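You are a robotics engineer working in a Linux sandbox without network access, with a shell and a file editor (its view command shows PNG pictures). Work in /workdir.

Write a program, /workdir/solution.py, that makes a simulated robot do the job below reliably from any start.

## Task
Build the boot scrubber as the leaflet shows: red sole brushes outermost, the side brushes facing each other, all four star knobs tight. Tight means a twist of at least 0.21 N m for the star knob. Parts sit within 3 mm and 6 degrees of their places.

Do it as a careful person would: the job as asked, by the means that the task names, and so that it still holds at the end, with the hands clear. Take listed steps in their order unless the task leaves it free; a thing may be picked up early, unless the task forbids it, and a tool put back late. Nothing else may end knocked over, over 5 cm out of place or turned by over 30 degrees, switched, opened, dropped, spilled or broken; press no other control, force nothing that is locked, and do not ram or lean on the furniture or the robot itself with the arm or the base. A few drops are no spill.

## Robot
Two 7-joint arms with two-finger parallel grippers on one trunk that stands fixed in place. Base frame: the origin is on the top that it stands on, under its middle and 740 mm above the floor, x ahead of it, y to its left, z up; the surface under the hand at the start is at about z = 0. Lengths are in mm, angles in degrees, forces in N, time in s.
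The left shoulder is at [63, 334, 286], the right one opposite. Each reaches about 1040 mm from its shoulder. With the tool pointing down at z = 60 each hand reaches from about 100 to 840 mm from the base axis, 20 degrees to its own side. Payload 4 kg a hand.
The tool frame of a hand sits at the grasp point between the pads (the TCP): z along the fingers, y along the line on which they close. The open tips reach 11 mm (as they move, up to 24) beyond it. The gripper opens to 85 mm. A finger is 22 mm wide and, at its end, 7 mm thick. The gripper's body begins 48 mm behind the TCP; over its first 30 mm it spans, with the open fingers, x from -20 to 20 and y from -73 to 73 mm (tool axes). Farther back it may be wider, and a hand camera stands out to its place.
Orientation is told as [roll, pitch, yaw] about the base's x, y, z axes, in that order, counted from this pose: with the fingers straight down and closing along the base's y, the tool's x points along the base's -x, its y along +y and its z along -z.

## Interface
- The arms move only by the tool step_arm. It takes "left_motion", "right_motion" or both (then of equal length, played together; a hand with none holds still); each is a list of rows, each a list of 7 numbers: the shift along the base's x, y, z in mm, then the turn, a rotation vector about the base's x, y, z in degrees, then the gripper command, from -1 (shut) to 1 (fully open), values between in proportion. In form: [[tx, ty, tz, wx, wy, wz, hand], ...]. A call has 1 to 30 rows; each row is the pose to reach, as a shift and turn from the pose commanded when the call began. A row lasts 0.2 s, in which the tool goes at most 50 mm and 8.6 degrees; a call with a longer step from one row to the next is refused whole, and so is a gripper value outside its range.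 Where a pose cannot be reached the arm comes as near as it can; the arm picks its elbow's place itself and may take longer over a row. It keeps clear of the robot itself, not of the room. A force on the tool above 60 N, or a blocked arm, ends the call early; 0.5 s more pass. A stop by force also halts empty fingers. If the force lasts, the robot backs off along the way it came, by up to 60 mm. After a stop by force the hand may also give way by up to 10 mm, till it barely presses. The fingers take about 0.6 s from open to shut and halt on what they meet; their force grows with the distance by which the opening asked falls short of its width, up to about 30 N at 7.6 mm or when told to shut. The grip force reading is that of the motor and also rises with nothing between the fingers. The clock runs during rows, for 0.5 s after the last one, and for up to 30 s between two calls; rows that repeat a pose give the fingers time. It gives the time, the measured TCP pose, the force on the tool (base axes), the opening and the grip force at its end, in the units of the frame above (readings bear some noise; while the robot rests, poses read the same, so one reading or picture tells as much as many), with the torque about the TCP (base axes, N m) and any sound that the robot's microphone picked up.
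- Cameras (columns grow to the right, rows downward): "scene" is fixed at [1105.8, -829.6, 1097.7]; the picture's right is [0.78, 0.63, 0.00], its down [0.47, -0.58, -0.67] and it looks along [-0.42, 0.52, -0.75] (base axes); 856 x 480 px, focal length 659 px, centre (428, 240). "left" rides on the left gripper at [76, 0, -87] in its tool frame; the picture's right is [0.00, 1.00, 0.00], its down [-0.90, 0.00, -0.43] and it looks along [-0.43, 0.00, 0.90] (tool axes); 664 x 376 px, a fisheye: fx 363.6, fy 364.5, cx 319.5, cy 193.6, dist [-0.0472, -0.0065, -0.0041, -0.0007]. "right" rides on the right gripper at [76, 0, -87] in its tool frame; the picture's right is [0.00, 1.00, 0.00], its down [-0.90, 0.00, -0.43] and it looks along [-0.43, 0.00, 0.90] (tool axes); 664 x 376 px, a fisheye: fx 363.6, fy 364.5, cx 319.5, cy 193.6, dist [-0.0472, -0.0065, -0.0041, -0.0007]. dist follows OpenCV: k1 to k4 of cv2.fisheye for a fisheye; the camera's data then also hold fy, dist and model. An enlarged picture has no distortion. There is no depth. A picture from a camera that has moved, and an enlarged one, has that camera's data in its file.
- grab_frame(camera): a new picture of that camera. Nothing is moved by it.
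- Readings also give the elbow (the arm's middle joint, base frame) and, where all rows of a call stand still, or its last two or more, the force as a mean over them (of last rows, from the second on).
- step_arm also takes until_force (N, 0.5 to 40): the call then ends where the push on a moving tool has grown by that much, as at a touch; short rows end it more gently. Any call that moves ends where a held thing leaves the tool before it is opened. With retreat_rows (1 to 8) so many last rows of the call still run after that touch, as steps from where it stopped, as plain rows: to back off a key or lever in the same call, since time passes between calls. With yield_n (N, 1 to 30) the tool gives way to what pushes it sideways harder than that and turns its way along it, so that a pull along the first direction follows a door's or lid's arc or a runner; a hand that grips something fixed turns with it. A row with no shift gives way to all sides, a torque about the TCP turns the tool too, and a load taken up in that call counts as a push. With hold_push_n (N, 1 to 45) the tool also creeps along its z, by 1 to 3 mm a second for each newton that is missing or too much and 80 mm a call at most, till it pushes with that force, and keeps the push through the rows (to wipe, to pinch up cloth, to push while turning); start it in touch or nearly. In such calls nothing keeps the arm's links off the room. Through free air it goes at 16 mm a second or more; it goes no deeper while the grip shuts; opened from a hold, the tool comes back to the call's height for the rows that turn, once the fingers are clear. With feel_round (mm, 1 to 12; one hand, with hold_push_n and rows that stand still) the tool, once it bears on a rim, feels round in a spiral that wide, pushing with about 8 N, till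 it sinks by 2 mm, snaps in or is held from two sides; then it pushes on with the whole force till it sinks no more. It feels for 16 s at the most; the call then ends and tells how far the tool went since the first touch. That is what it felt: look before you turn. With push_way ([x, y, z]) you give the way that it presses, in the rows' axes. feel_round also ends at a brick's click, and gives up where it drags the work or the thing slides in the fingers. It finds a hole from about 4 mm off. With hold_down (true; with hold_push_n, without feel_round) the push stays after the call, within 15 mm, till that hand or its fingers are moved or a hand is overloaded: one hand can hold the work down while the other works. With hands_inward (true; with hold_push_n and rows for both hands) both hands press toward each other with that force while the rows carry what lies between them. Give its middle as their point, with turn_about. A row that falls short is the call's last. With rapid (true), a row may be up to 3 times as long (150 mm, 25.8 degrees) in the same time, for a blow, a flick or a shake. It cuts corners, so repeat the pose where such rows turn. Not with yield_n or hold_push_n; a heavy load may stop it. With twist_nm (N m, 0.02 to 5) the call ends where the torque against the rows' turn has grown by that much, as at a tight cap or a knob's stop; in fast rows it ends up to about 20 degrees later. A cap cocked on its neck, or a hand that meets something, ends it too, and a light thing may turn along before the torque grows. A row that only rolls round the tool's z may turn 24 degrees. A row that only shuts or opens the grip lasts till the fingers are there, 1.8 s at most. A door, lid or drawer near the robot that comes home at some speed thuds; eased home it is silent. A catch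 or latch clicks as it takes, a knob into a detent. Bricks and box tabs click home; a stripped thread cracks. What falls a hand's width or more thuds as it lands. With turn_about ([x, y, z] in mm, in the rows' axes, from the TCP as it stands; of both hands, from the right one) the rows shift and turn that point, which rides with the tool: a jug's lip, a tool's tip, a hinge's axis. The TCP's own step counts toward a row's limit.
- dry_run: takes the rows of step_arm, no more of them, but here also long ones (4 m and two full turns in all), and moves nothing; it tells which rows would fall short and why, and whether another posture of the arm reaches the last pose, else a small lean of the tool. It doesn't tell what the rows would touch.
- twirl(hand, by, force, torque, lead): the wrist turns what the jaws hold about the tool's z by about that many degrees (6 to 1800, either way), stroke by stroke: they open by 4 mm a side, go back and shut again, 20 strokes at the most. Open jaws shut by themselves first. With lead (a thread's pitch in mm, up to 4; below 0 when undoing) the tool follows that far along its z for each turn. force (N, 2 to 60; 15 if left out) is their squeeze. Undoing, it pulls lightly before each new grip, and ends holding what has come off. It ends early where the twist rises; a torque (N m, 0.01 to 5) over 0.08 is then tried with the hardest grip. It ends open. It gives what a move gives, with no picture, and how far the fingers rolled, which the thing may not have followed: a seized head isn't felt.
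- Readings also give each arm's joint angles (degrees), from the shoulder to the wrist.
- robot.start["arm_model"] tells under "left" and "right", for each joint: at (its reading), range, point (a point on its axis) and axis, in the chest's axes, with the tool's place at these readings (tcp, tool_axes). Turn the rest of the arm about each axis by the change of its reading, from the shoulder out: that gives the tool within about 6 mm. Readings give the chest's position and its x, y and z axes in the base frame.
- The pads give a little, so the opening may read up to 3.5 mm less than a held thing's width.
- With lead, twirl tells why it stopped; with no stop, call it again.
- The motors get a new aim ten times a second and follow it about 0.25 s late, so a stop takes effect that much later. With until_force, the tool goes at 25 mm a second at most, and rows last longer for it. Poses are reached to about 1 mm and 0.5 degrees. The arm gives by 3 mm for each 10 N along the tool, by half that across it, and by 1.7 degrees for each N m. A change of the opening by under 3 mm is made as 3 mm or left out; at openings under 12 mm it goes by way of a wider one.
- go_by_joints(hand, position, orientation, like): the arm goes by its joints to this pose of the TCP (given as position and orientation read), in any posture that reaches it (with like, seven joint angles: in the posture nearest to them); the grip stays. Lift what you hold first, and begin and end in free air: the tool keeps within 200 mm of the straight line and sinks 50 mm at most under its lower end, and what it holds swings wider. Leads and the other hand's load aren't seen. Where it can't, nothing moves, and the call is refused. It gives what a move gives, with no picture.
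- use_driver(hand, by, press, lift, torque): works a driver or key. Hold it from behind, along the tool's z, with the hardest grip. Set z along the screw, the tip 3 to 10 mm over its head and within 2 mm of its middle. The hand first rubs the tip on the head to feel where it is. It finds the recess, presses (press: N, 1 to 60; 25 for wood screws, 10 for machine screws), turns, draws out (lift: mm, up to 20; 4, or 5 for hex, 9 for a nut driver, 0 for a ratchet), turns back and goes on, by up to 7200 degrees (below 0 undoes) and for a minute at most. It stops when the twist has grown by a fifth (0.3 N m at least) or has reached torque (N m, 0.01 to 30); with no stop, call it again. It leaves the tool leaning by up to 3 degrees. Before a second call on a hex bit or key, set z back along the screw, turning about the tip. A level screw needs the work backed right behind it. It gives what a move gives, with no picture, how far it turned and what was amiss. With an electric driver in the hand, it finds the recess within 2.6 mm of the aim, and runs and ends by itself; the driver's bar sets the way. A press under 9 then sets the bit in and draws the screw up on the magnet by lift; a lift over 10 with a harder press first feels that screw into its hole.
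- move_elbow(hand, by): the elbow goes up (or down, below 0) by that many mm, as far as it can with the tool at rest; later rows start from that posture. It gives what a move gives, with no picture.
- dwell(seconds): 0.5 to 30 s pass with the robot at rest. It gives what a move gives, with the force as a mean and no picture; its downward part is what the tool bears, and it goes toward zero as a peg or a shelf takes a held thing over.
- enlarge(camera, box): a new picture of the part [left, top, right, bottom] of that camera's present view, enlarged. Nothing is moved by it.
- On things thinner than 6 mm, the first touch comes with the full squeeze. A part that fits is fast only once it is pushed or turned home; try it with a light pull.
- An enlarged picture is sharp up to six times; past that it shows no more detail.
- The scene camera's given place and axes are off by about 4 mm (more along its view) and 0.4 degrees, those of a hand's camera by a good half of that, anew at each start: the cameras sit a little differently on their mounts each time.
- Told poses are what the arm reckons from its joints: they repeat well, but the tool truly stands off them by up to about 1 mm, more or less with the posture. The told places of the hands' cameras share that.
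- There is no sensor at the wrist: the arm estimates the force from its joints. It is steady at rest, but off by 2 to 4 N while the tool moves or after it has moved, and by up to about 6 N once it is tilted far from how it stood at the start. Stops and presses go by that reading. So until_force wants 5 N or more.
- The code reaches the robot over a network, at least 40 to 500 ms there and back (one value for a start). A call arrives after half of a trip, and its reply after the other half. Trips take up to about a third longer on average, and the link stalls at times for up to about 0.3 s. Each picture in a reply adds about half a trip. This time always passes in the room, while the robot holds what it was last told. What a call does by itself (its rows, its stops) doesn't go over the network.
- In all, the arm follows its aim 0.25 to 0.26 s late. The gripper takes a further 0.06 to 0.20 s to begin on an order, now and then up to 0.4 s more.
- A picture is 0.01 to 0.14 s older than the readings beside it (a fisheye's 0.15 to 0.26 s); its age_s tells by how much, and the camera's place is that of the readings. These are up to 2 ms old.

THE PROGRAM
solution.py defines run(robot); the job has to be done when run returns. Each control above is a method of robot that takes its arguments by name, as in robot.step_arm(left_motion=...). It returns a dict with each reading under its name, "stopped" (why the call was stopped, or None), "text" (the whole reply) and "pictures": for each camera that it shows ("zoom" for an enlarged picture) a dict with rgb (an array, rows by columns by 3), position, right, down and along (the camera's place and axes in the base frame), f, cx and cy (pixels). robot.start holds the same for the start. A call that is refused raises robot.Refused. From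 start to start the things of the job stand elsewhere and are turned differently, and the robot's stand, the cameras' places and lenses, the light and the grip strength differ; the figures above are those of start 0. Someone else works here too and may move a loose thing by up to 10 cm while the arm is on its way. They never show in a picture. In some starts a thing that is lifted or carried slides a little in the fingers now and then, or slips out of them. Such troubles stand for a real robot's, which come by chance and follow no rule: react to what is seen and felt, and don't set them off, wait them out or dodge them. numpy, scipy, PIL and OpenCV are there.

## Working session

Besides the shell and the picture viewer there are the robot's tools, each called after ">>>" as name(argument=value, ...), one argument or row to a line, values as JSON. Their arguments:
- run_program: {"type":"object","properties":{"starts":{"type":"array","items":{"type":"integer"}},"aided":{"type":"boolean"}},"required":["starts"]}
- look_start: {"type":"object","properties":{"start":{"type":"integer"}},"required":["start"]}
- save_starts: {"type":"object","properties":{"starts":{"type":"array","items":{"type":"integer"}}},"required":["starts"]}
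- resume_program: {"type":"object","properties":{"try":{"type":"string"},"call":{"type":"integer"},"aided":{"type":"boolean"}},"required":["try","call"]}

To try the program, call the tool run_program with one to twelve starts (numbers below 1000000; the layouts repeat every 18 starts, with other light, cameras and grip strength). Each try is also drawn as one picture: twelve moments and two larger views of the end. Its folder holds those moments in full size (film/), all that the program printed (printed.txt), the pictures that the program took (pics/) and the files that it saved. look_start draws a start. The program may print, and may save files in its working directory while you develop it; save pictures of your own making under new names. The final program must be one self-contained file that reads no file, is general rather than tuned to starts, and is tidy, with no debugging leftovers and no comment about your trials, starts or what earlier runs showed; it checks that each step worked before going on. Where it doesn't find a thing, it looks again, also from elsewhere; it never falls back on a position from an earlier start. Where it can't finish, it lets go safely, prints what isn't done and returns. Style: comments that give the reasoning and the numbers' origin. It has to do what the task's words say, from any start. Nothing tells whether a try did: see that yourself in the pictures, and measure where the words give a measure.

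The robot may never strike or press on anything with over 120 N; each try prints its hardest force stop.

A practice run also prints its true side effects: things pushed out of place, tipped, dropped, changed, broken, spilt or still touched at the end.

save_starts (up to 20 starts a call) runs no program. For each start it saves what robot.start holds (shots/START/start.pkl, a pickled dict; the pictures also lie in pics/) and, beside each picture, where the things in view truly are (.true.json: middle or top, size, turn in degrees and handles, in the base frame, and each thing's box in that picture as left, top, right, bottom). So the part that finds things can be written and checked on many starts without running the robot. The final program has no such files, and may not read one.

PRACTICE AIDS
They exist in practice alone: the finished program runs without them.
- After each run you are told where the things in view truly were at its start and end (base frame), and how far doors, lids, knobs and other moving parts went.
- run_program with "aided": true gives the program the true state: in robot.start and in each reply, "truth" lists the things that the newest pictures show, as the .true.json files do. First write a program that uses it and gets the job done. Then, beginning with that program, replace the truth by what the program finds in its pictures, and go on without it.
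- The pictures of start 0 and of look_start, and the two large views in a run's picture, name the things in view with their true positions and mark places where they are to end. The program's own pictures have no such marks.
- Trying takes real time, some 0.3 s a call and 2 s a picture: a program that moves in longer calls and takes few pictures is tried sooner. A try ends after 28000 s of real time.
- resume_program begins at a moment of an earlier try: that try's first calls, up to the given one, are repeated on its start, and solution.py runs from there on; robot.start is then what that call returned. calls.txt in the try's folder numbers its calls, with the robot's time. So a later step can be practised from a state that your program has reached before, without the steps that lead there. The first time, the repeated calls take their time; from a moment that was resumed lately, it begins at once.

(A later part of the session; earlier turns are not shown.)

>>> run_program(
  starts=[3],
  aided=true,
)

```text
start 3: the program ran to its end; ended at 3 s after 7 calls; force stops 0; side effects: none; picture: runs/002_start3/film.png
truly, at the start (base frame, mm): scrubber plate middle [570.0, 40.0, 53.0], turned 91.0 degrees; red sole brush middle [607.0, -259.0, 24.0], turned 89.0 degrees; black sole brush middle [665.0, -260.0, 24.0], turned 89.0 degrees; black sole brush middle [491.0, -257.0, 24.0], turned 89.0 degrees; red sole brush middle [549.0, -258.0, 24.0], turned 89.0 degrees; scraper bar middle [435.0, -259.0, 27.0], turned 89.0 degrees; clamp bar middle [670.0, 336.0, 17.0], turned 91.0 degrees; side brush middle [540.0, 334.0, 23.0], turned 91.0 degrees; scraper bar middle [395.0, -258.0, 27.0], turned 89.0 degrees; clamp bar middle [616.0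, 335.0, 17.0], turned 91.0 degrees; side brush middle [440.0, 333.0, 23.0], turned 91.0 degrees; spacer sleeve middle [655.0, -410.0, 20.0], turned 89.0 degrees; spacer sleeve middle [585.0, -409.0, 20.0], turned 89.0 degrees; spacer sleeve middle [515.0, -407.0, 20.0], turned 89.0 degrees; spacer sleeve middle [445.0, -406.0, 20.0], turned 89.0 degrees; star knob middle [657.0, 494.0, 14.0], turned 91.0 degrees
truly, at the end (base frame, mm): scrubber plate middle [570.0, 40.0, 53.0], turned 91.0 degrees; red sole brush middle [607.0, -259.0, 24.0], turned 89.0 degrees; black sole brush middle [665.0, -260.0, 24.0], turned 89.0 degrees; black sole brush middle [491.0, -257.0, 24.0], turned 89.0 degrees; red sole brush middle [549.0, -258.0, 24.0], turned 89.0 degrees; scraper bar middle [435.0, -259.0, 27.0], turned 89.0 degrees; clamp bar middle [670.0, 336.0, 17.0], turned 91.0 degrees; side brush middle [540.0, 334.0, 23.0], turned 91.0 degrees; scraper bar middle [395.0, -258.0, 27.0], turned 89.0 degrees; clamp bar middle [616.0, 335.0, 17.0], turned 91.0 degrees; side brush middle [440.0, 333.0, 23.0], turned 91.0 degrees; spacer sleeve middle [655.0, -410.0, 20.0], turned 89.0 degrees; spacer sleeve middle [585.0, -409.0, 20.0], turned 89.0 degrees; spacer sleeve middle [515.0, -407.0, 20.0], turned 89.0 degrees; spacer sleeve middle [445.0, -406.0, 20.0], turned 89.0 degrees; star knob middle [657.0, 494.0, 14.0], turned 91.0 degrees
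s; it has an f, cx and cy of its own
{'position': array([1144. , -529.1,  759.8]), 'right': array([0.6422, 0.7665, 0.    ]), 'down': array([ 0.51  , -0.4273, -0.7465]), 'along': array([-0.5722,  0.4794, -0.6654]), 'f': 3613.8, 'cx': 386.0, 'cy': 780.0, 'age_s': 0.013} (480, 856, 3)
[{'name': 'scrubber plate', 'centre': [570.0, 40.0, 53.0], 'size': [240.0, 270.0, 105.0], 'yaw': 91.0, 'tilt': 0, 'foot_top_z': [0.0, 105.0]}, {'name': 'red sole brush', 'centre': [607.0, -259.0, 24.0], 'size': [210.0, 28.0, 38.0], 'yaw': 89.0, 'tilt': 0, 'foot_top_z': [5.0, 43.0]}, {'name': 'black sole brush', 'centre': [665.0, -260.0, 24.0], 'size': [210.0, 28.0, 38.0], 'yaw': 89.0, 'tilt': 0, 'foot_top_z': [5.0, 43.0]}, {'name': 'black sole brush', 'centre': [491.0, -257.0, 24.0], 'size': [210.0, 28.0, 38.0], 'yaw': 89.0, 'tilt': 0, 'foot_top_z': [5.0, 43.0]}, {'name': 'red sole brush', 'centre': [549.0, -258.0, 24.0], 'size': [210.0, 28.0, 38.0], 'yaw': 89.0, 'tilt': 0, 'foot_top_z': [5.0, 43.0]}, {'name': 'scraper bar', 'centre': [435.0, -259.0, 27.0], 'size': [130.0, 5.0, 44.0], 'yaw': 89.0, 'tilt': 0, 'foot_top_z': [5.0, 49.0]}, {'name': 'clamp bar', 'centre': [670.0, 336.0, 17.0], 'size': [226.0, 24.0, 8.0], 'yaw': 91.0, 'tilt': 0, 'foot_top_z': [13.0, 21.0]}, {'name': 'side brush', 'centre': [540.0, 334.0, 23.0], 'size': [226.0, 64.0, 36.0], 'yaw': 91.0, 'tilt': 0, 'foot_top_z': [5.0, 41.0]}, {'name': 'scraper bar', 'centre': [395.0, -258.0, 27.0], 'size': [130.0, 5.0, 44.0], 'yaw': 89.0, 'tilt': 0, 'foot_top_z': [5.0, 49.0]}, {'name': 'clamp bar', 'centre': [616.0, 335.0, 17.0], 'size': [226.0, 24.0, 8.0], 'yaw': 91.0, 'tilt': 0, 'foot_top_z': [13.0, 21.0]}, {'name': 'side brush', 'centre': [440.0, 333.0, 23.0], 'size': [226.0, 64.0, 36.0], 'yaw': 91.0, 'tilt': 0, 'foot_top_z': [5.0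, 41.0]}, {'name': 'spacer sleeve', 'centre': [655.0, -410.0, 20.0], 'size': [20.0, 20.0, 30.0], 'yaw': 89.0, 'tilt': 0, 'foot_top_z': [5.0, 35.0]}, {'name': 'spacer sleeve', 'centre': [585.0, -409.0, 20.0], 'size': [20.0, 20.0, 30.0], 'yaw': 89.0, 'tilt': 0, 'foot_top_z': [5.0, 35.0]}, {'name': 'spacer sleeve', 'centre': [515.0, -407.0, 20.0], 'size': [20.0, 20.0, 30.0], 'yaw': 89.0, 'tilt': 0, 'foot_top_z': [5.0, 35.0]}, {'name': 'spacer sleeve', 'centre': [445.0, -406.0, 20.0], 'size': [20.0, 20.0, 30.0], 'yaw': 89.0, 'tilt': 0, 'foot_top_z': [5.0, 35.0]}, {'name': 'star knob', 'centre': [657.0, 494.0, 14.0], 'size': [32.0, 32.0, 18.0], 'yaw': 91.0, 'tilt': 0, 'foot_top_z': [5.0, 23.0]}]
```

```bash
cd /workdir; ls -R runs/002_start3; cat runs/002_start3/calls.txt; python3 - <<'E'
import cv2,glob,numpy as np
fs=sorted(glob.glob('runs/002_start3/pics/*zoom*.png'))
ims=[cv2.imread(f) for f in fs]
print([i.shape for i in ims])
ims=[cv2.resize(i,(856,480)) if i.shape[:2]!=(480,856) else i for i in ims[1:7]]
cv2.imwrite('pics/leaf.png',np.vstack([np.hstack(ims[j*2:j*2+2]) for j in range(3)]))
E
```

```text
runs/002_start3:
calls.txt
film
film.png
pics
printed.txt
solution.py

runs/002_start3/film:
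00_0s.png
01_0s.png
02_0s.png
03_0s.png
04_0s.png
05_0s.png
06_3s.png
07_3s.png
08_3s.png
09_3s.png
10_3s.png
11_3s.png

runs/002_start3/pics:
000_left.json
000_left.png
000_right.json
000_right.png
000_scene.json
000_scene.png
001_zoom.json
001_zoom.png
002_zoom.json
002_zoom.png
003_zoom.json
003_zoom.png
004_zoom.json
004_zoom.png
005_zoom.json
005_zoom.png
006_zoom.json
006_zoom.png
007_zoom.json
007_zoom.png
1 0.2 s enlarge
2 0.5 s enlarge
3 0.9 s enlarge
4 1.3 s enlarge
5 1.7 s enlarge
6 2.1 s enlarge
7 2.5 s enlarge
[(480, 856, 3), (480, 856, 3), (480, 856, 3), (480, 856, 3), (480, 856, 3), (480, 856, 3), (480, 856, 3)]
```

View /workdir/pics/leaf.png

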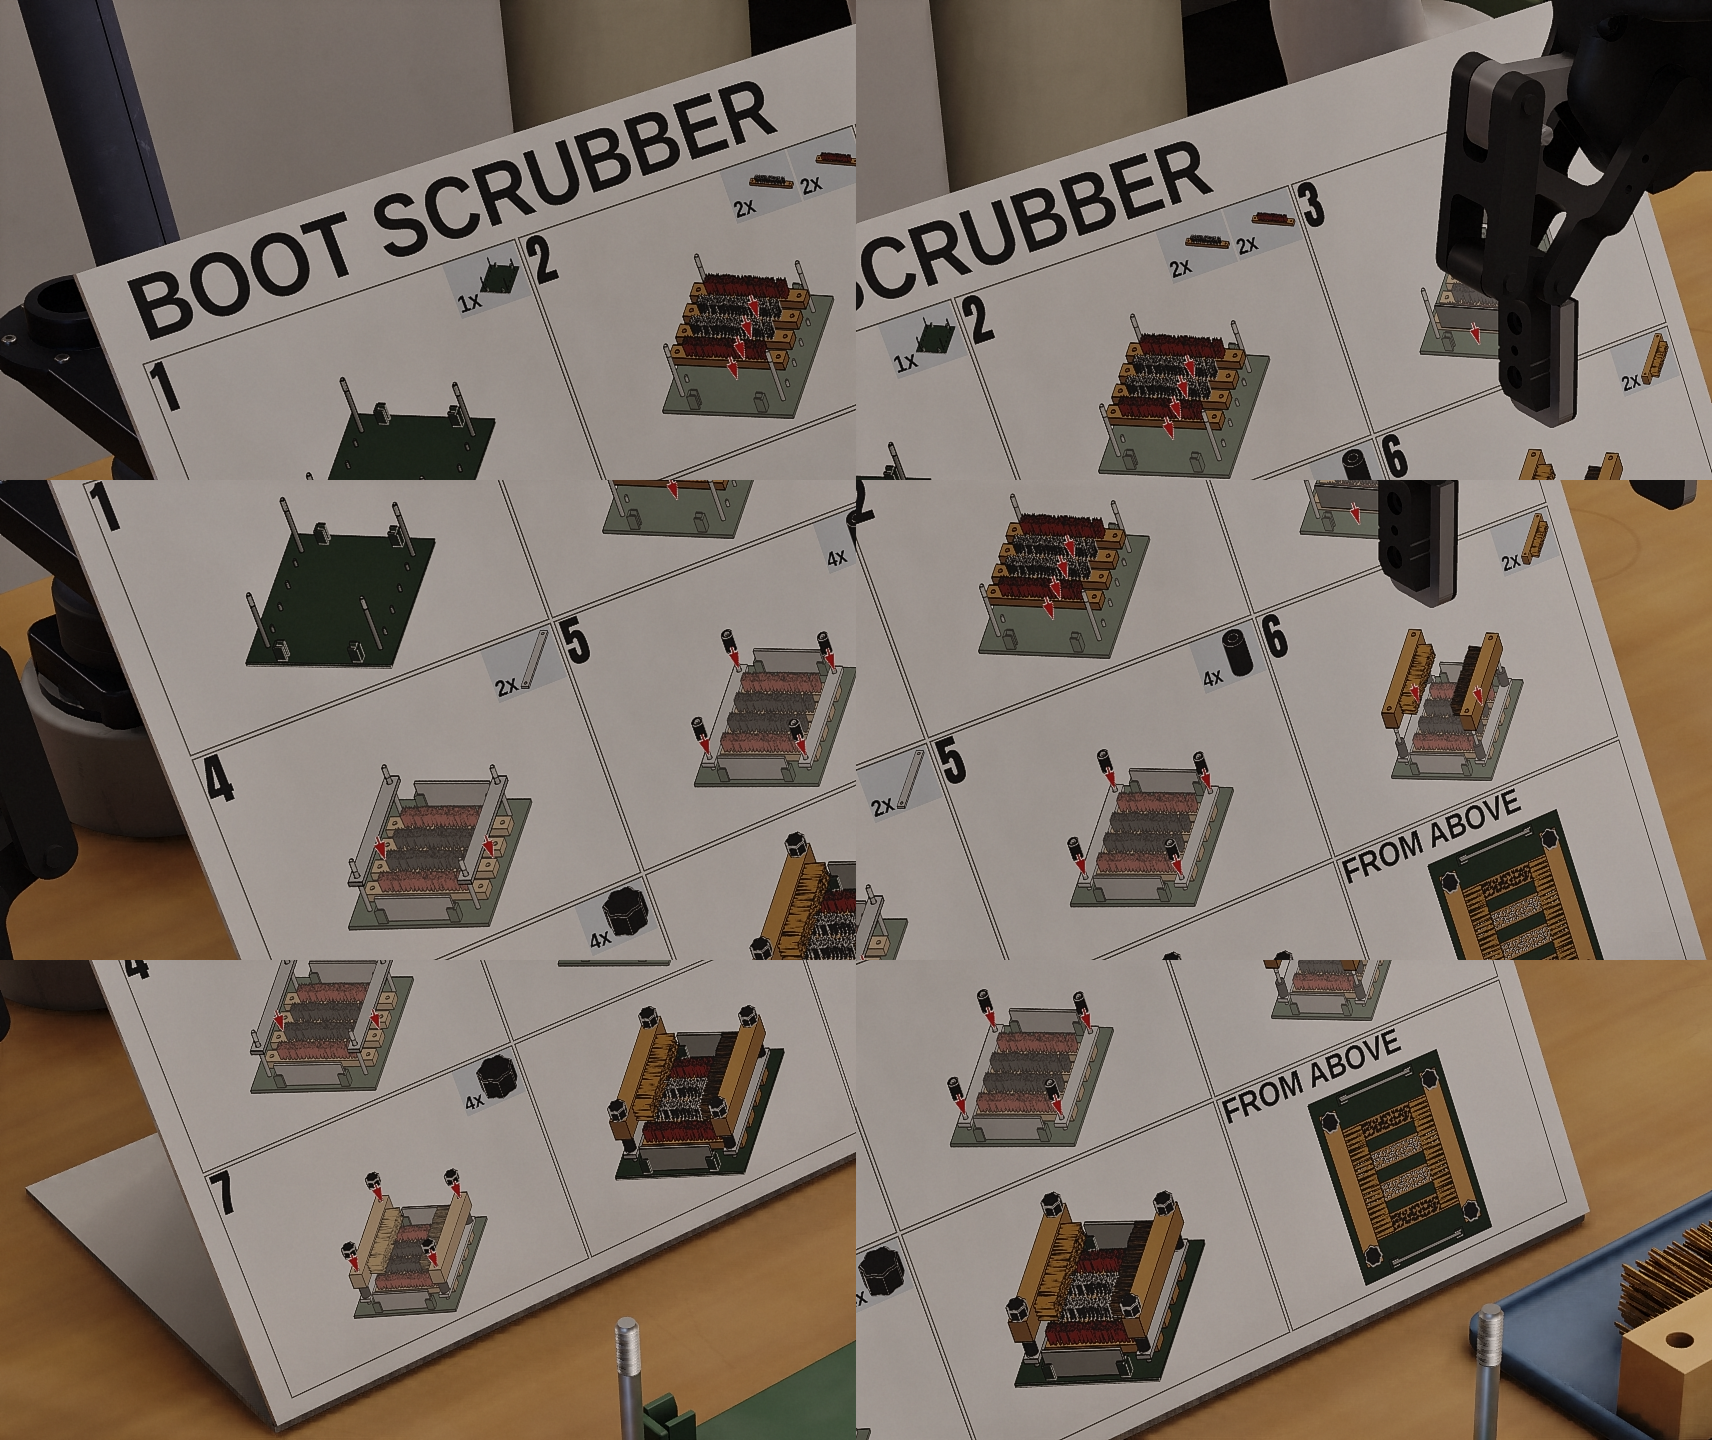

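```bash
cd /workdir; cat > solution.py <<'E'
import numpy as np, pickle
from scipy.spatial.transform import Rotation as Rot
def run(robot):
    st=dict(robot.start)
    def move(h,p,yaw=0,g=1):
        nonlocal st
        p0=np.array(st[h+'_position']); R0=Rot.from_euler('xyz',st[h+'_orientation'],degrees=True)
        d=np.array(p)-p0; w=(Rot.from_euler('z',yaw,degrees=True)*R0.inv()).as_rotvec(degrees=True)
        n=int(max(np.linalg.norm(d)/40,np.linalg.norm(w)/8,1))+1
        rows=[[*(d*k/n),*(w*k/n),g] for k in range(1,n+1)]
        r=robot.step_arm(**{h+'_motion':rows+[rows[-1]]})
        st=r; print(r['text'], list(r['pictures'].keys()), [k for k in r if k!='pictures'])
        return r
    def zoom(c,box):
        r=robot.enlarge(camera=c,box=box); p=r['pictures']['zoom']
        print(r['text'],{k:v for k,v in p.items() if k!='rgb'},p['rgb'].shape)
    move('left',[500,330,250])
    for b in [[370,180,510,260],[440,180,580,260],[370,250,510,330],[440,260,580,340],[560,130,700,210],[480,120,620,200],[550,190,690,270],[230,240,370,320],[180,310,320,390]]:
        zoom('scene',b)
    move('right',[560,-260,130])
    zoom('right',[166,20,498,208])
    move('right',[420,-260,130])
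    zoom('right',[166,94,498,282])
    move('right',[520,-400,130])
    zoom('right',[166,94,498,282])
    move('right',[520,-300,250])
    move('left',[620,490,100])
    zoom('left',[166,94,498,282])
    move('left',[620,330,130])
    move('left',[480,330,130])
    move('left',[480,330,200])
    move('left',[570,40,200])
    move('left',[480,40,140])
    zoom('left',[0,0,332,188])
    zoom('left',[332,0,664,188])
E
```

```text
(no output)
```

>>> run_program(
  starts=[3],
)

```text
start 3: the program ran to its end; ended at 27 s after 26 calls; force stops 0; side effects: none; picture: runs/003_start3/film.png
truly, at the start (base frame, mm): scrubber plate middle [570.0, 40.0, 53.0], turned 91.0 degrees; red sole brush middle [607.0, -259.0, 24.0], turned 89.0 degrees; black sole brush middle [665.0, -260.0, 24.0], turned 89.0 degrees; black sole brush middle [491.0, -257.0, 24.0], turned 89.0 degrees; red sole brush middle [549.0, -258.0, 24.0], turned 89.0 degrees; scraper bar middle [435.0, -259.0, 27.0], turned 89.0 degrees; clamp bar middle [670.0, 336.0, 17.0], turned 91.0 degrees; side brush middle [540.0, 334.0, 23.0], turned 91.0 degrees; scraper bar middle [395.0, -258.0, 27.0], turned 89.0 degrees; clamp bar middle [616.0, 335.0, 17.0], turned 91.0 degrees; side brush middle [440.0, 333.0, 23.0], turned 91.0 degrees; spacer sleeve middle [655.0, -410.0, 20.0], turned 89.0 degrees; spacer sleeve middle [585.0, -409.0, 20.0], turned 89.0 degrees; spacer sleeve middle [515.0, -407.0, 20.0], turned 89.0 degrees; spacer sleeve middle [445.0, -406.0, 20.0], turned 89.0 degrees; star knob middle [657.0, 494.0, 14.0], turned 91.0 degrees
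truly, at the end (base frame, mm): scrubber plate middle [570.0, 40.0, 53.0], turned 91.0 degrees; red sole brush middle [607.0, -259.0, 24.0], turned 89.0 degrees; black sole brush middle [665.0, -260.0, 24.0], turned 89.0 degrees; black sole brush middle [491.0, -257.0, 24.0], turned 89.0 degrees; red sole brush middle [549.0, -258.0, 24.0], turned 89.0 degrees; scraper bar middle [435.0, -259.0, 27.0], turned 89.0 degrees; clamp bar middle [670.0, 336.0, 17.0], turned 91.0 degrees; side brush middle [540.0, 334.0, 23.0], turned 91.0 degrees; scraper bar middle [395.0, -258.0, 27.0], turned 89.0 degrees; clamp bar middle [616.0, 335.0, 17.0], turned 91.0 degrees; side brush middle [440.0, 333.0, 23.0], turned 91.0 degrees; spacer sleeve middle [655.0, -410.0, 20.0], turned 89.0 degrees; spacer sleeve middle [585.0, -409.0, 20.0], turned 89.0 degrees; spacer sleeve middle [515.0, -407.0, 20.0], turned 89.0 degrees; spacer sleeve middle [445.0, -406.0, 20.0], turned 89.0 degrees; star knob middle [657.0, 494.0, 14.0], turned 91.0 degrees
 0.0]
right_ft_force: [0.8, 0.7, 0.6]
right_torque: [-0.12, 0.23, -0.01]
right_width: 85.1
right_gripper_force: 0.0
right_joint angles: [43.2, 34.1, 65.7, 89.1, -31.6, 77.4, -154.2]
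right_elbow: [242.1, -171.7, 631.1]
left joints allow a turn about the tool's z of: [50.0, -350.0]
chest position: [-0.0, 0.0, 285.7]
chest axes: [[1.0, -0.0001, 0.0], [0.0001, 1.0, 0.0], [0.0, 0.0, 1.0]] [] ['stopped', 'text', 'clock', 'left_position', 'left_orientation', 'left_ft_force', 'left_torque', 'left_width', 'left_gripper_force', 'left_joint angles', 'left_elbow', 'right_position', 'right_orientation', 'right_ft_force', 'right_torque', 'right_width', 'right_gripper_force', 'right_joint angles', 'right_elbow', "left joints allow a turn about the tool's z of", 'chest position', 'chest axes']
clock: 26.3
left_position: [480.5, 40.6, 140.6]
left_orientation: [0.2, 0.0, 0.1]
left_ft_force: [-0.7, 0.0, -0.1]
left_torque: [0.04, -0.17, -0.03]
left_width: 85.1
left_gripper_force: 0.1
left_joint angles: [10.1, 44.0, -43.1, 86.2, 32.4, 62.9, 119.7]
left_elbow: [346.0, 286.1, 590.8]
right_position: [519.7, -299.7, 249.2]
right_orientation: [0.0, 0.0, 0.0]
right_ft_force: [0.8, 0.9, 0.7]
right_torque: [-0.12, 0.23, 0.0]
right_width: 85.1
right_gripper_force: 0.1
right_joint angles: [43.2, 34.1, 65.7, 89.1, -31.6, 77.4, -154.2]
right_elbow: [242.1, -171.7, 631.1]
left joints allow a turn about the tool's z of: [80.0, -360.0]
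chest position: [-0.0, 0.0, 285.7]
chest axes: [[1.0, 0.0, 0.0], [0.0, 1.0, 0.0], [0.0, 0.0, 1.0]] [] ['stopped', 'text', 'clock', 'left_position', 'left_orientation', 'left_ft_force', 'left_torque', 'left_width', 'left_gripper_force', 'left_joint angles', 'left_elbow', 'right_position', 'right_orientation', 'right_ft_force', 'right_torque', 'right_width', 'right_gripper_force', 'right_joint angles', 'right_elbow', "left joints allow a turn about the tool's z of", 'chest position', 'chest axes']
1.03 times; it has an f, cx and cy of its own {'position': array([405.4,  40.7, 228.1]), 'right': array([-0.0023,  1.    ,  0.0019]), 'down': array([0.9036, 0.0012, 0.4284]), 'along': array([ 0.4284,  0.0027, -0.9036]), 'f': 373.4, 'cx': 649.3, 'cy': 530.9, 'age_s': 0.174} (664, 664, 3)
0.86 times; it has an f, cx and cy of its own {'position': array([405.4,  40.8, 228. ]), 'right': array([-0.0021,  1.    ,  0.002 ]), 'down': array([0.9038, 0.001 , 0.428 ]), 'along': array([ 0.428 ,  0.0027, -0.9038]), 'f': 311.8, 'cx': -4.9, 'cy': 668.5, 'age_s': 0.164} (664, 664, 3)
```

```bash
cd /workdir; ls runs/003_start3/pics | grep png | tr '\n' ' '; grep -a "times" runs/003_start3/printed.txt | cut -c1-60,200-; cat > mont.py <<'E'
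import cv2,sys,numpy as np
out=sys.argv[1]; nc=int(sys.argv[2]); fs=sys.argv[3:]
ims=[cv2.imread(f) for f in fs]
H=max(i.shape[0] for i in ims); W=max(i.shape[1] for i in ims)
ims=[cv2.copyMakeBorder(i,0,H-i.shape[0],0,W-i.shape[1],cv2.BORDER_CONSTANT) for i in ims]
while len(ims)%nc: ims.append(np.zeros_like(ims[0]))
cv2.imwrite(out,np.vstack([np.hstack(ims[j:j+nc]) for j in range(0,len(ims),nc)]))
E
python3 mont.py pics/a.png 2 $(ls runs/003_start3/pics/*zoom.png | head -8); python3 mont.py pics/b.png 3 $(ls runs/003_start3/pics/*zoom.png | tail -n +10)
```

```text
000_left.png 000_right.png 000_scene.png 002_zoom.png 003_zoom.png 004_zoom.png 005_zoom.png 006_zoom.png 007_zoom.png 008_zoom.png 009_zoom.png 010_zoom.png 013_zoom.png 015_zoom.png 018_zoom.png 021_zoom.png 029_zoom.png 030_zoom.png 6.00 times; it has an f, cx and cy of its own {'position': a22,  0.4794, -0.6654]), 'f': 3613.8, 'cx': 356.0, 'cy': 360.0, 'age_s': 0.02} (480, 856, 3)
6.00 times; it has an f, cx and cy of its own {'position': a22,  0.4794, -0.6654]), 'f': 3613.8, 'cx': -64.0, 'cy': 360.0, 'age_s': 0.043} (480, 856, 3)
6.00 times; it has an f, cx and cy of its own {'position': a22,  0.4794, -0.6654]), 'f': 3613.8, 'cx': 356.0, 'cy': -60.0, 'age_s': 0.023} (480, 856, 3)
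6.00 times; it has an f, cx and cy of its own {'position': a22,  0.4794, -0.6654]), 'f': 3613.8, 'cx': -64.0, 'cy': -120.0, 'age_s': 0.013} (480, 856, 3)
6.00 times; it has an f, cx and cy of its own {'position': a22,  0.4794, -0.6654]), 'f': 3613.8, 'cx': -784.0, 'cy': 660.0, 'age_s': 0.017} (480, 856, 3)
6.00 times; it has an f, cx and cy of its own {'position': a22,  0.4794, -0.6654]), 'f': 3613.8, 'cx': -304.0, 'cy': 720.0, 'age_s': 0.017} (480, 856, 3)
6.00 times; it has an f, cx and cy of its own {'position': a22,  0.4794, -0.6654]), 'f': 3613.8, 'cx': -724.0, 'cy': 300.0, 'age_s': 0.02} (480, 856, 3)
6.00 times; it has an f, cx and cy of its own {'position': a22,  0.4794, -0.6654]), 'f': 3613.8, 'cx': 1196.0, 'cy': 0.0, 'age_s': 0.033} (480, 856, 3)
6.00 times; it has an f, cx and cy of its own {'position': a22,  0.4794, -0.6654]), 'f': 3613.8, 'cx': 1496.0, 'cy': -420.0, 'age_s': 0.037} (480, 856, 3)
1.64 times; it has an f, cx and cy of its own {'position': aay([ 4.319e-01, -6.000e-04, -9.020e-01]), 'f': 597.6, 'cx': 301.3, 'cy': 494.6, 'age_s': 0.188} (664, 664, 3)
1.77 times; it has an f, cx and cy of its own {'position': aarray([ 4.320e-01, -6.000e-04, -9.018e-01]), 'f': 644.5, 'cx': 301.9, 'cy': 343.8, 'age_s': 0.205} (664, 664, 3)
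1.77 times; it has an f, cx and cy of its own {'position': a94, -0.0013, -0.9031]), 'f': 644.5, 'cx': 301.9, 'cy': 343.8, 'age_s': 0.212} (664, 664, 3)
1.77 times; it has an f, cx and cy of its own {'position': a[ 0.4292, -0.001 , -0.9032]), 'f': 644.5, 'cx': 301.9, 'cy': 343.8, 'age_s': 0.171} (664, 664, 3)
1.03 times; it has an f, cx and cy of its own {'position': a  0.0027, -0.9036]), 'f': 373.4, 'cx': 649.3, 'cy': 530.9, 'age_s': 0.174} (664, 664, 3)
0.86 times; it has an f, cx and cy of its own {'position': a  0.0027, -0.9038]), 'f': 311.8, 'cx': -4.9, 'cy': 668.5, 'age_s': 0.164} (664, 664, 3)
```

View /workdir/pics/a.png

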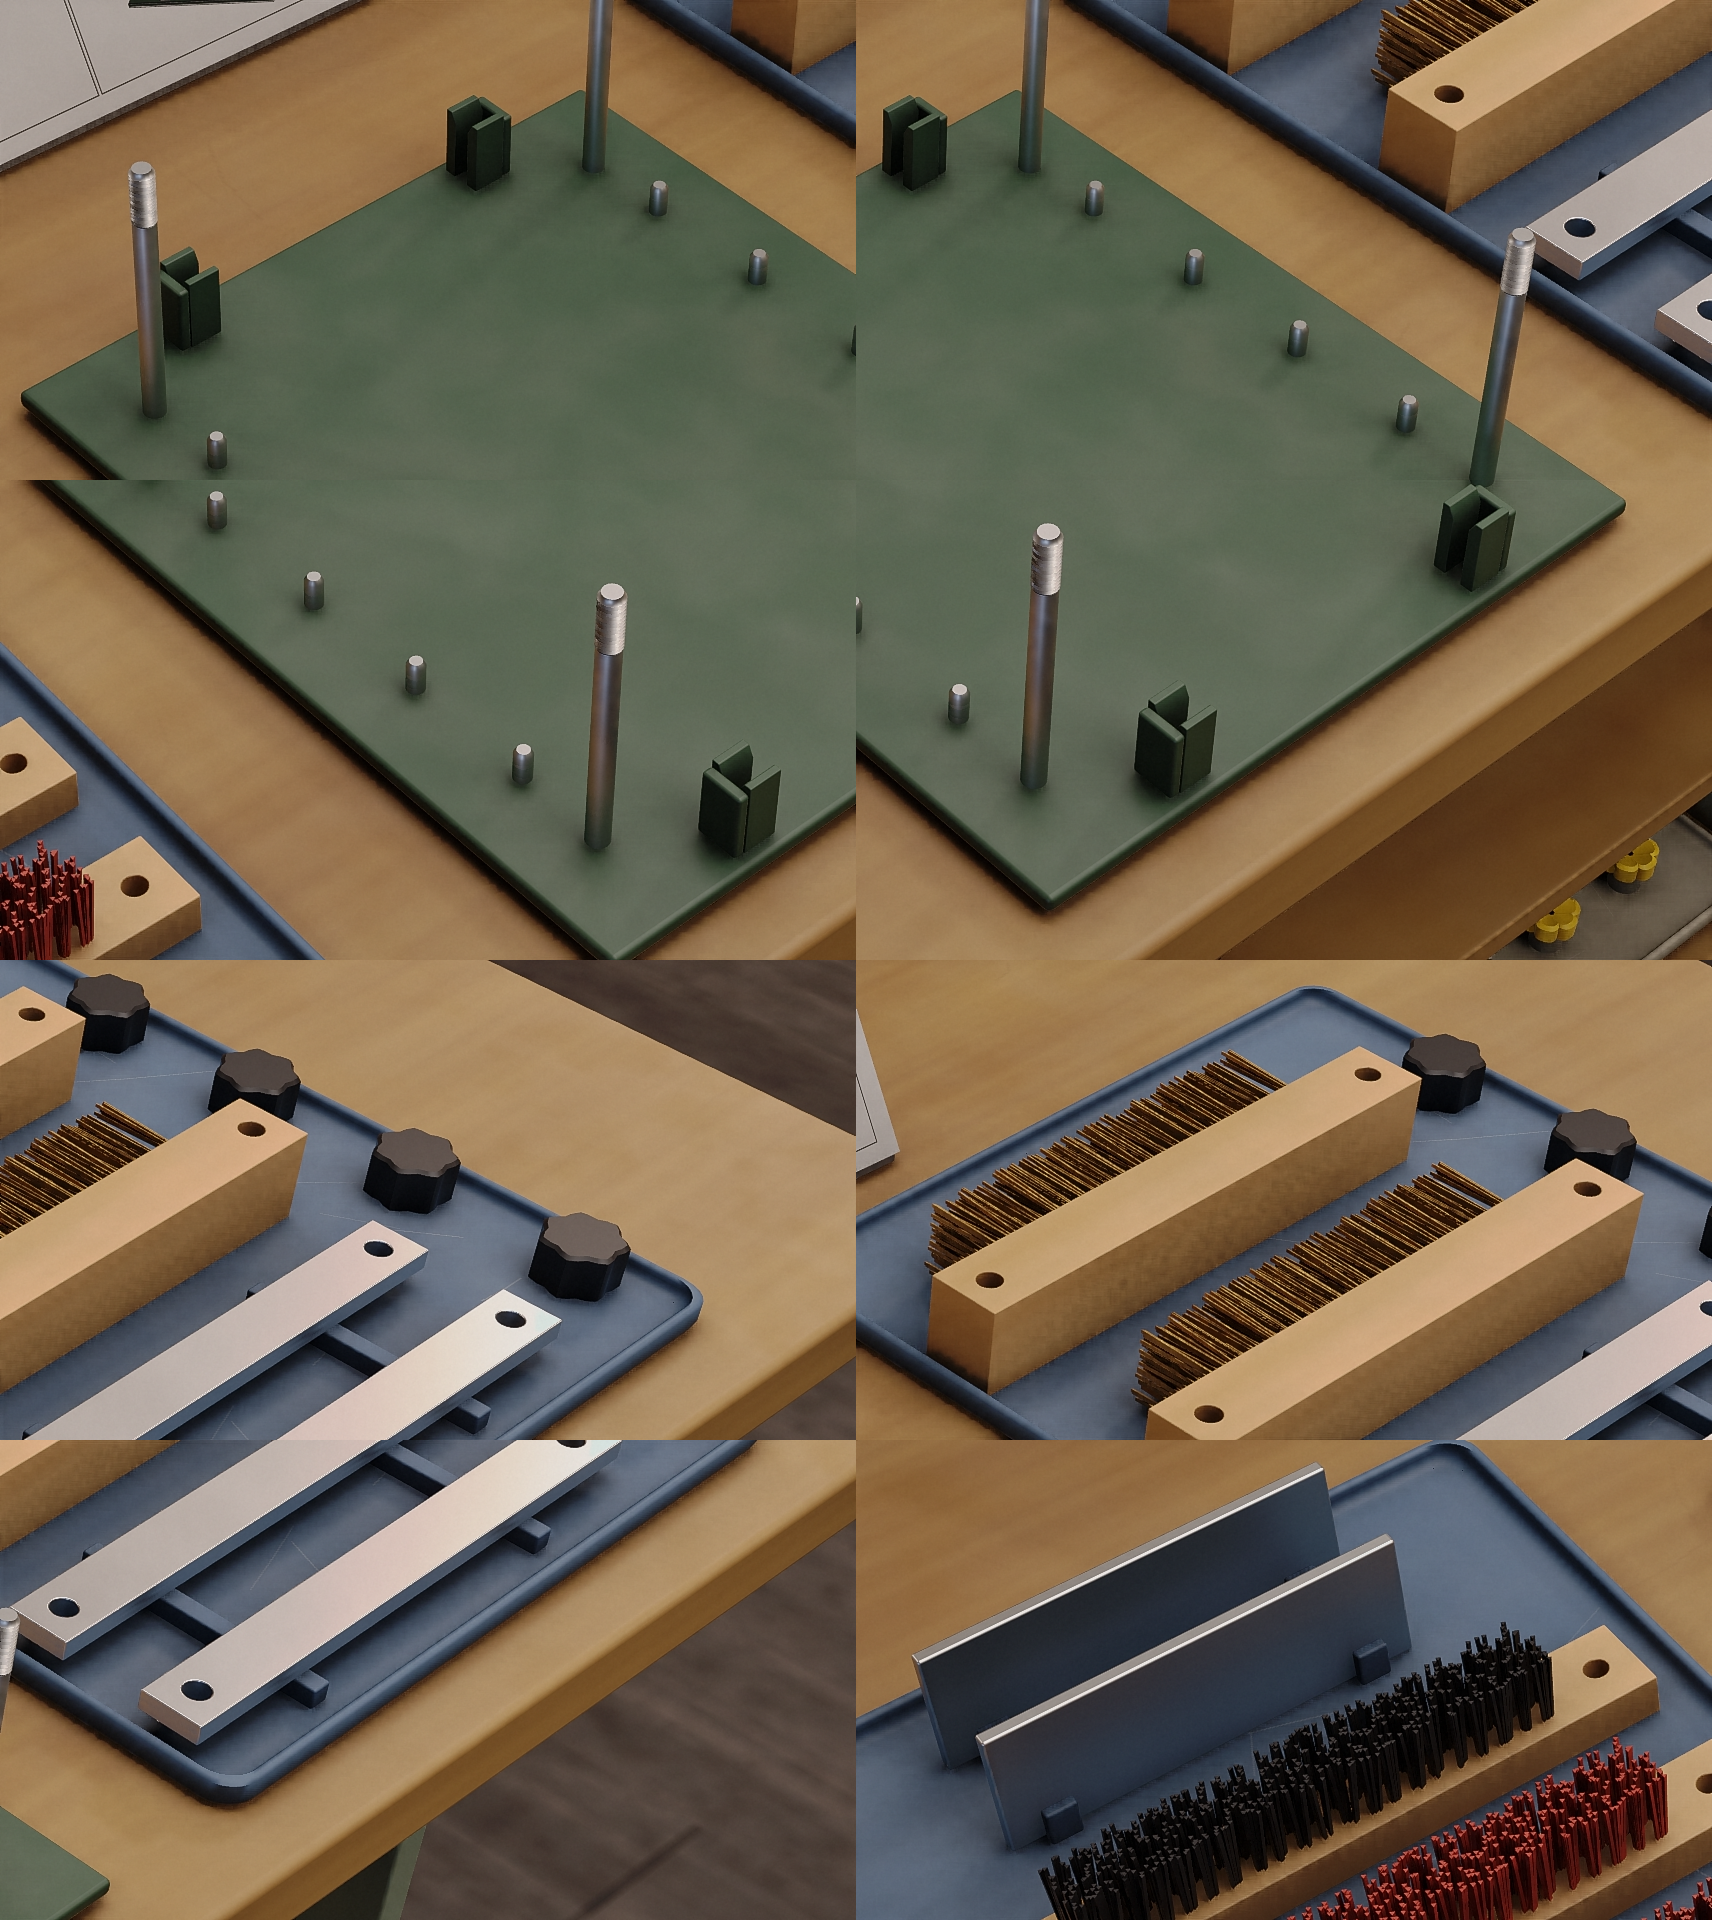

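View /workdir/pics/b.png

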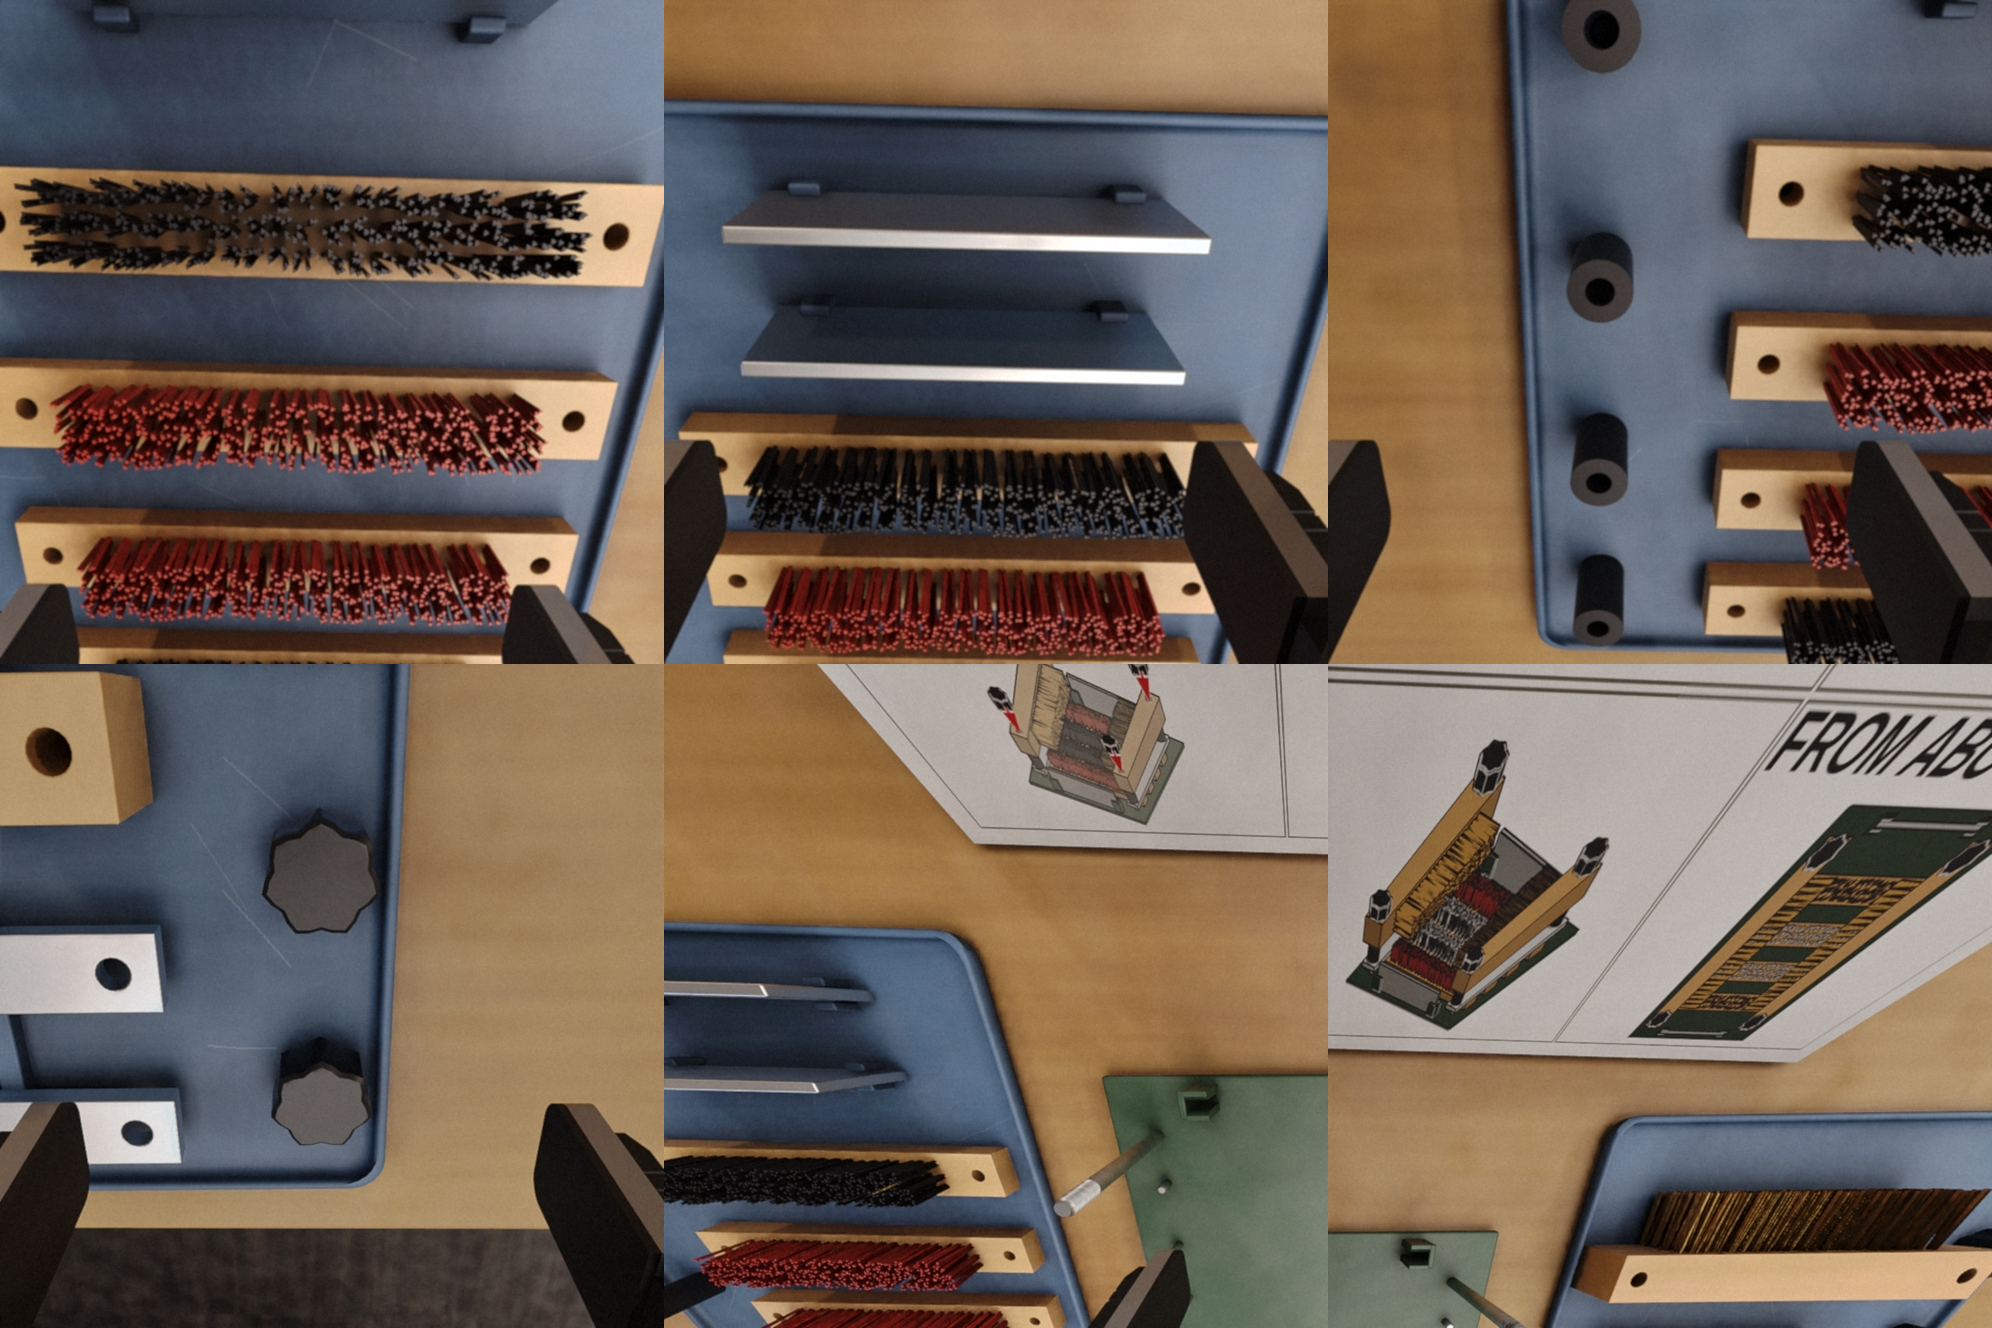

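```bash
cd /workdir; cat > dv.py <<'E'
import json,cv2,numpy as np
def load(f):
    j=json.load(open(f[:-4]+'.json')); j={k:(np.array(v) if isinstance(v,list) else v) for k,v in j.items()}
    j['rgb']=cv2.imread(f)[:,:,::-1].copy(); return j
def bp(p,u,v,z):
    d=p['along']+p['right']*(u-p['cx'])/p['f']+p['down']*(v-p['cy'])/p['f']
    return p['position']+d*(z-p['position'][2])/d[2]
E
python3 - <<'E'
from dv import *
np.set_printoptions(precision=1,suppress=True)
P={i:load(f'runs/003_start3/pics/{i:03d}_zoom.png') for i in range(2,11)}
a=np.radians(1);R=np.array([[np.cos(a),np.sin(a)],[-np.sin(a),np.cos(a)]])
C=np.array([bp(P[2],22,397,6),bp(P[2],581,91,6),bp(P[5],769,23,6),bp(P[5],192,422,6)])
c=C.mean(0); print(c)
def L(i,u,v,z): return R@(bp(P[i],u,v,z)-c)[:2]
for x in C: print(R@(x-c)[:2])
print('stud base',L(2,154,412,6),L(2,594,167,6),L(4,597,363,6))
for z in (103,105): print('stud top',z,L(2,141,168,z),L(4,612,112,z),L(3,666,234,z))
for z in (14,16,18): print('pin',z,L(2,217,436,z),L(2,659,185,z),L(2,759,253,z),L(3,443,325,z),L(3,553,400,z),L(4,314,96,z),L(4,416,181,z),L(4,523,269,z))
print('pinbase',L(2,217,463,6),L(4,522,300,6))
print('slot base',L(4,740,376,6),L(4,700,345,6),L(4,775,352,6), L(5,615,110,6),L(5,650,84,6),L(5,581,85,6))
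for z in (26,28,30): print('slot top',z,L(4,742,322,z),L(4,699,288,z),L(4,780,287,z),L(4,749,264,z))
def W(i,u,v,z): return R@(bp(P[i],u,v,z))[:2]
print('side', W(7,133,320,41),W(7,511,114,41),W(7,78,315,41),W(7,140,353,41),W(7,564,120,41),W(7,503,87,41))
print('clamp',W(8,197,250,21),W(8,140,250,21),W(8,199,289,21),W(8,182,250,21),W(8,213,250,21))
for i in (2,7):
    d=np.linalg.norm(c-P[i]['position']); print(d/3613.8)
E
python3 - <<'E'
import cv2,numpy as np
a=cv2.imread('/workdir/runs/003_start3/pics/005_zoom.png')
a=(255*(a/255.)**0.6).astype(np.uint8)
t=[a[190:330,260:380],a[0:140,560:680],a[30:170,130:250],a[160:300,40:160]]
cv2.imwrite('/workdir/pics/a.png',cv2.resize(np.hstack(t),None,fx=3.5,fy=3.5,interpolation=cv2.INTER_CUBIC))
E
```

```text
[573.7  44.    6. ]
[-133.3 -118.1]
[-132.4  120.1]
[134.1 117.9]
[ 131.6 -120. ]
stud base [-101.1  -91.5] [-99.5  94.7] [ 98.3 -93.6]
stud top 103 [-100.5  -92.2] [ 97.8 -93.7] [99.1 92.1]
stud top 105 [-98.5 -93.7] [ 99.2 -95.2] [100.5  90. ]
pin 14 [-73.2 -89. ] [-71.7  97.1] [-25.9  97. ] [20.1 96.4] [66.1 96.2] [-27.5 -89.3] [ 18.6 -89.9] [ 64.2 -90.2]
pin 16 [-71.5 -90.3] [-70.   95.3] [-24.3  95.1] [21.5 94.6] [67.4 94.4] [-25.9 -90.7] [ 20.  -91.2] [ 65.5 -91.5]
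pin 18 [-69.8 -91.6] [-68.3  93.4] [-22.8  93.3] [23.  92.7] [68.8 92.5] [-24.3 -92. ] [ 21.5 -92.6] [ 66.9 -92.8]
pinbase [-70.6 -91.3] [ 67.4 -93.3]
slot base [127.7 -67.1] [112.3 -67.4] [127.8 -53.5] [128.1  55.1] [127.8  71.1] [114.7  55.4]
slot top 26 [125.8 -66.5] [109.2 -66.4] [123.5 -49.3] [111.9 -49.5]
slot top 28 [127.  -67.9] [110.4 -67.8] [124.7 -50.7] [113.1 -51. ]
slot top 30 [128.1 -69.3] [111.6 -69.2] [125.9 -52.2] [114.3 -52.4]
side [468.4 226.7] [469.1 426. ] [454.1 214.6] [483.3 214.7] [484.5 437.5] [455.1 438.3]
clamp [679.4 226.7] [667.7 213.3] [691.3 212.5] [676.3 223.2] [682.6 230.5]
0.3058710029039632
0.3058710029039632
```

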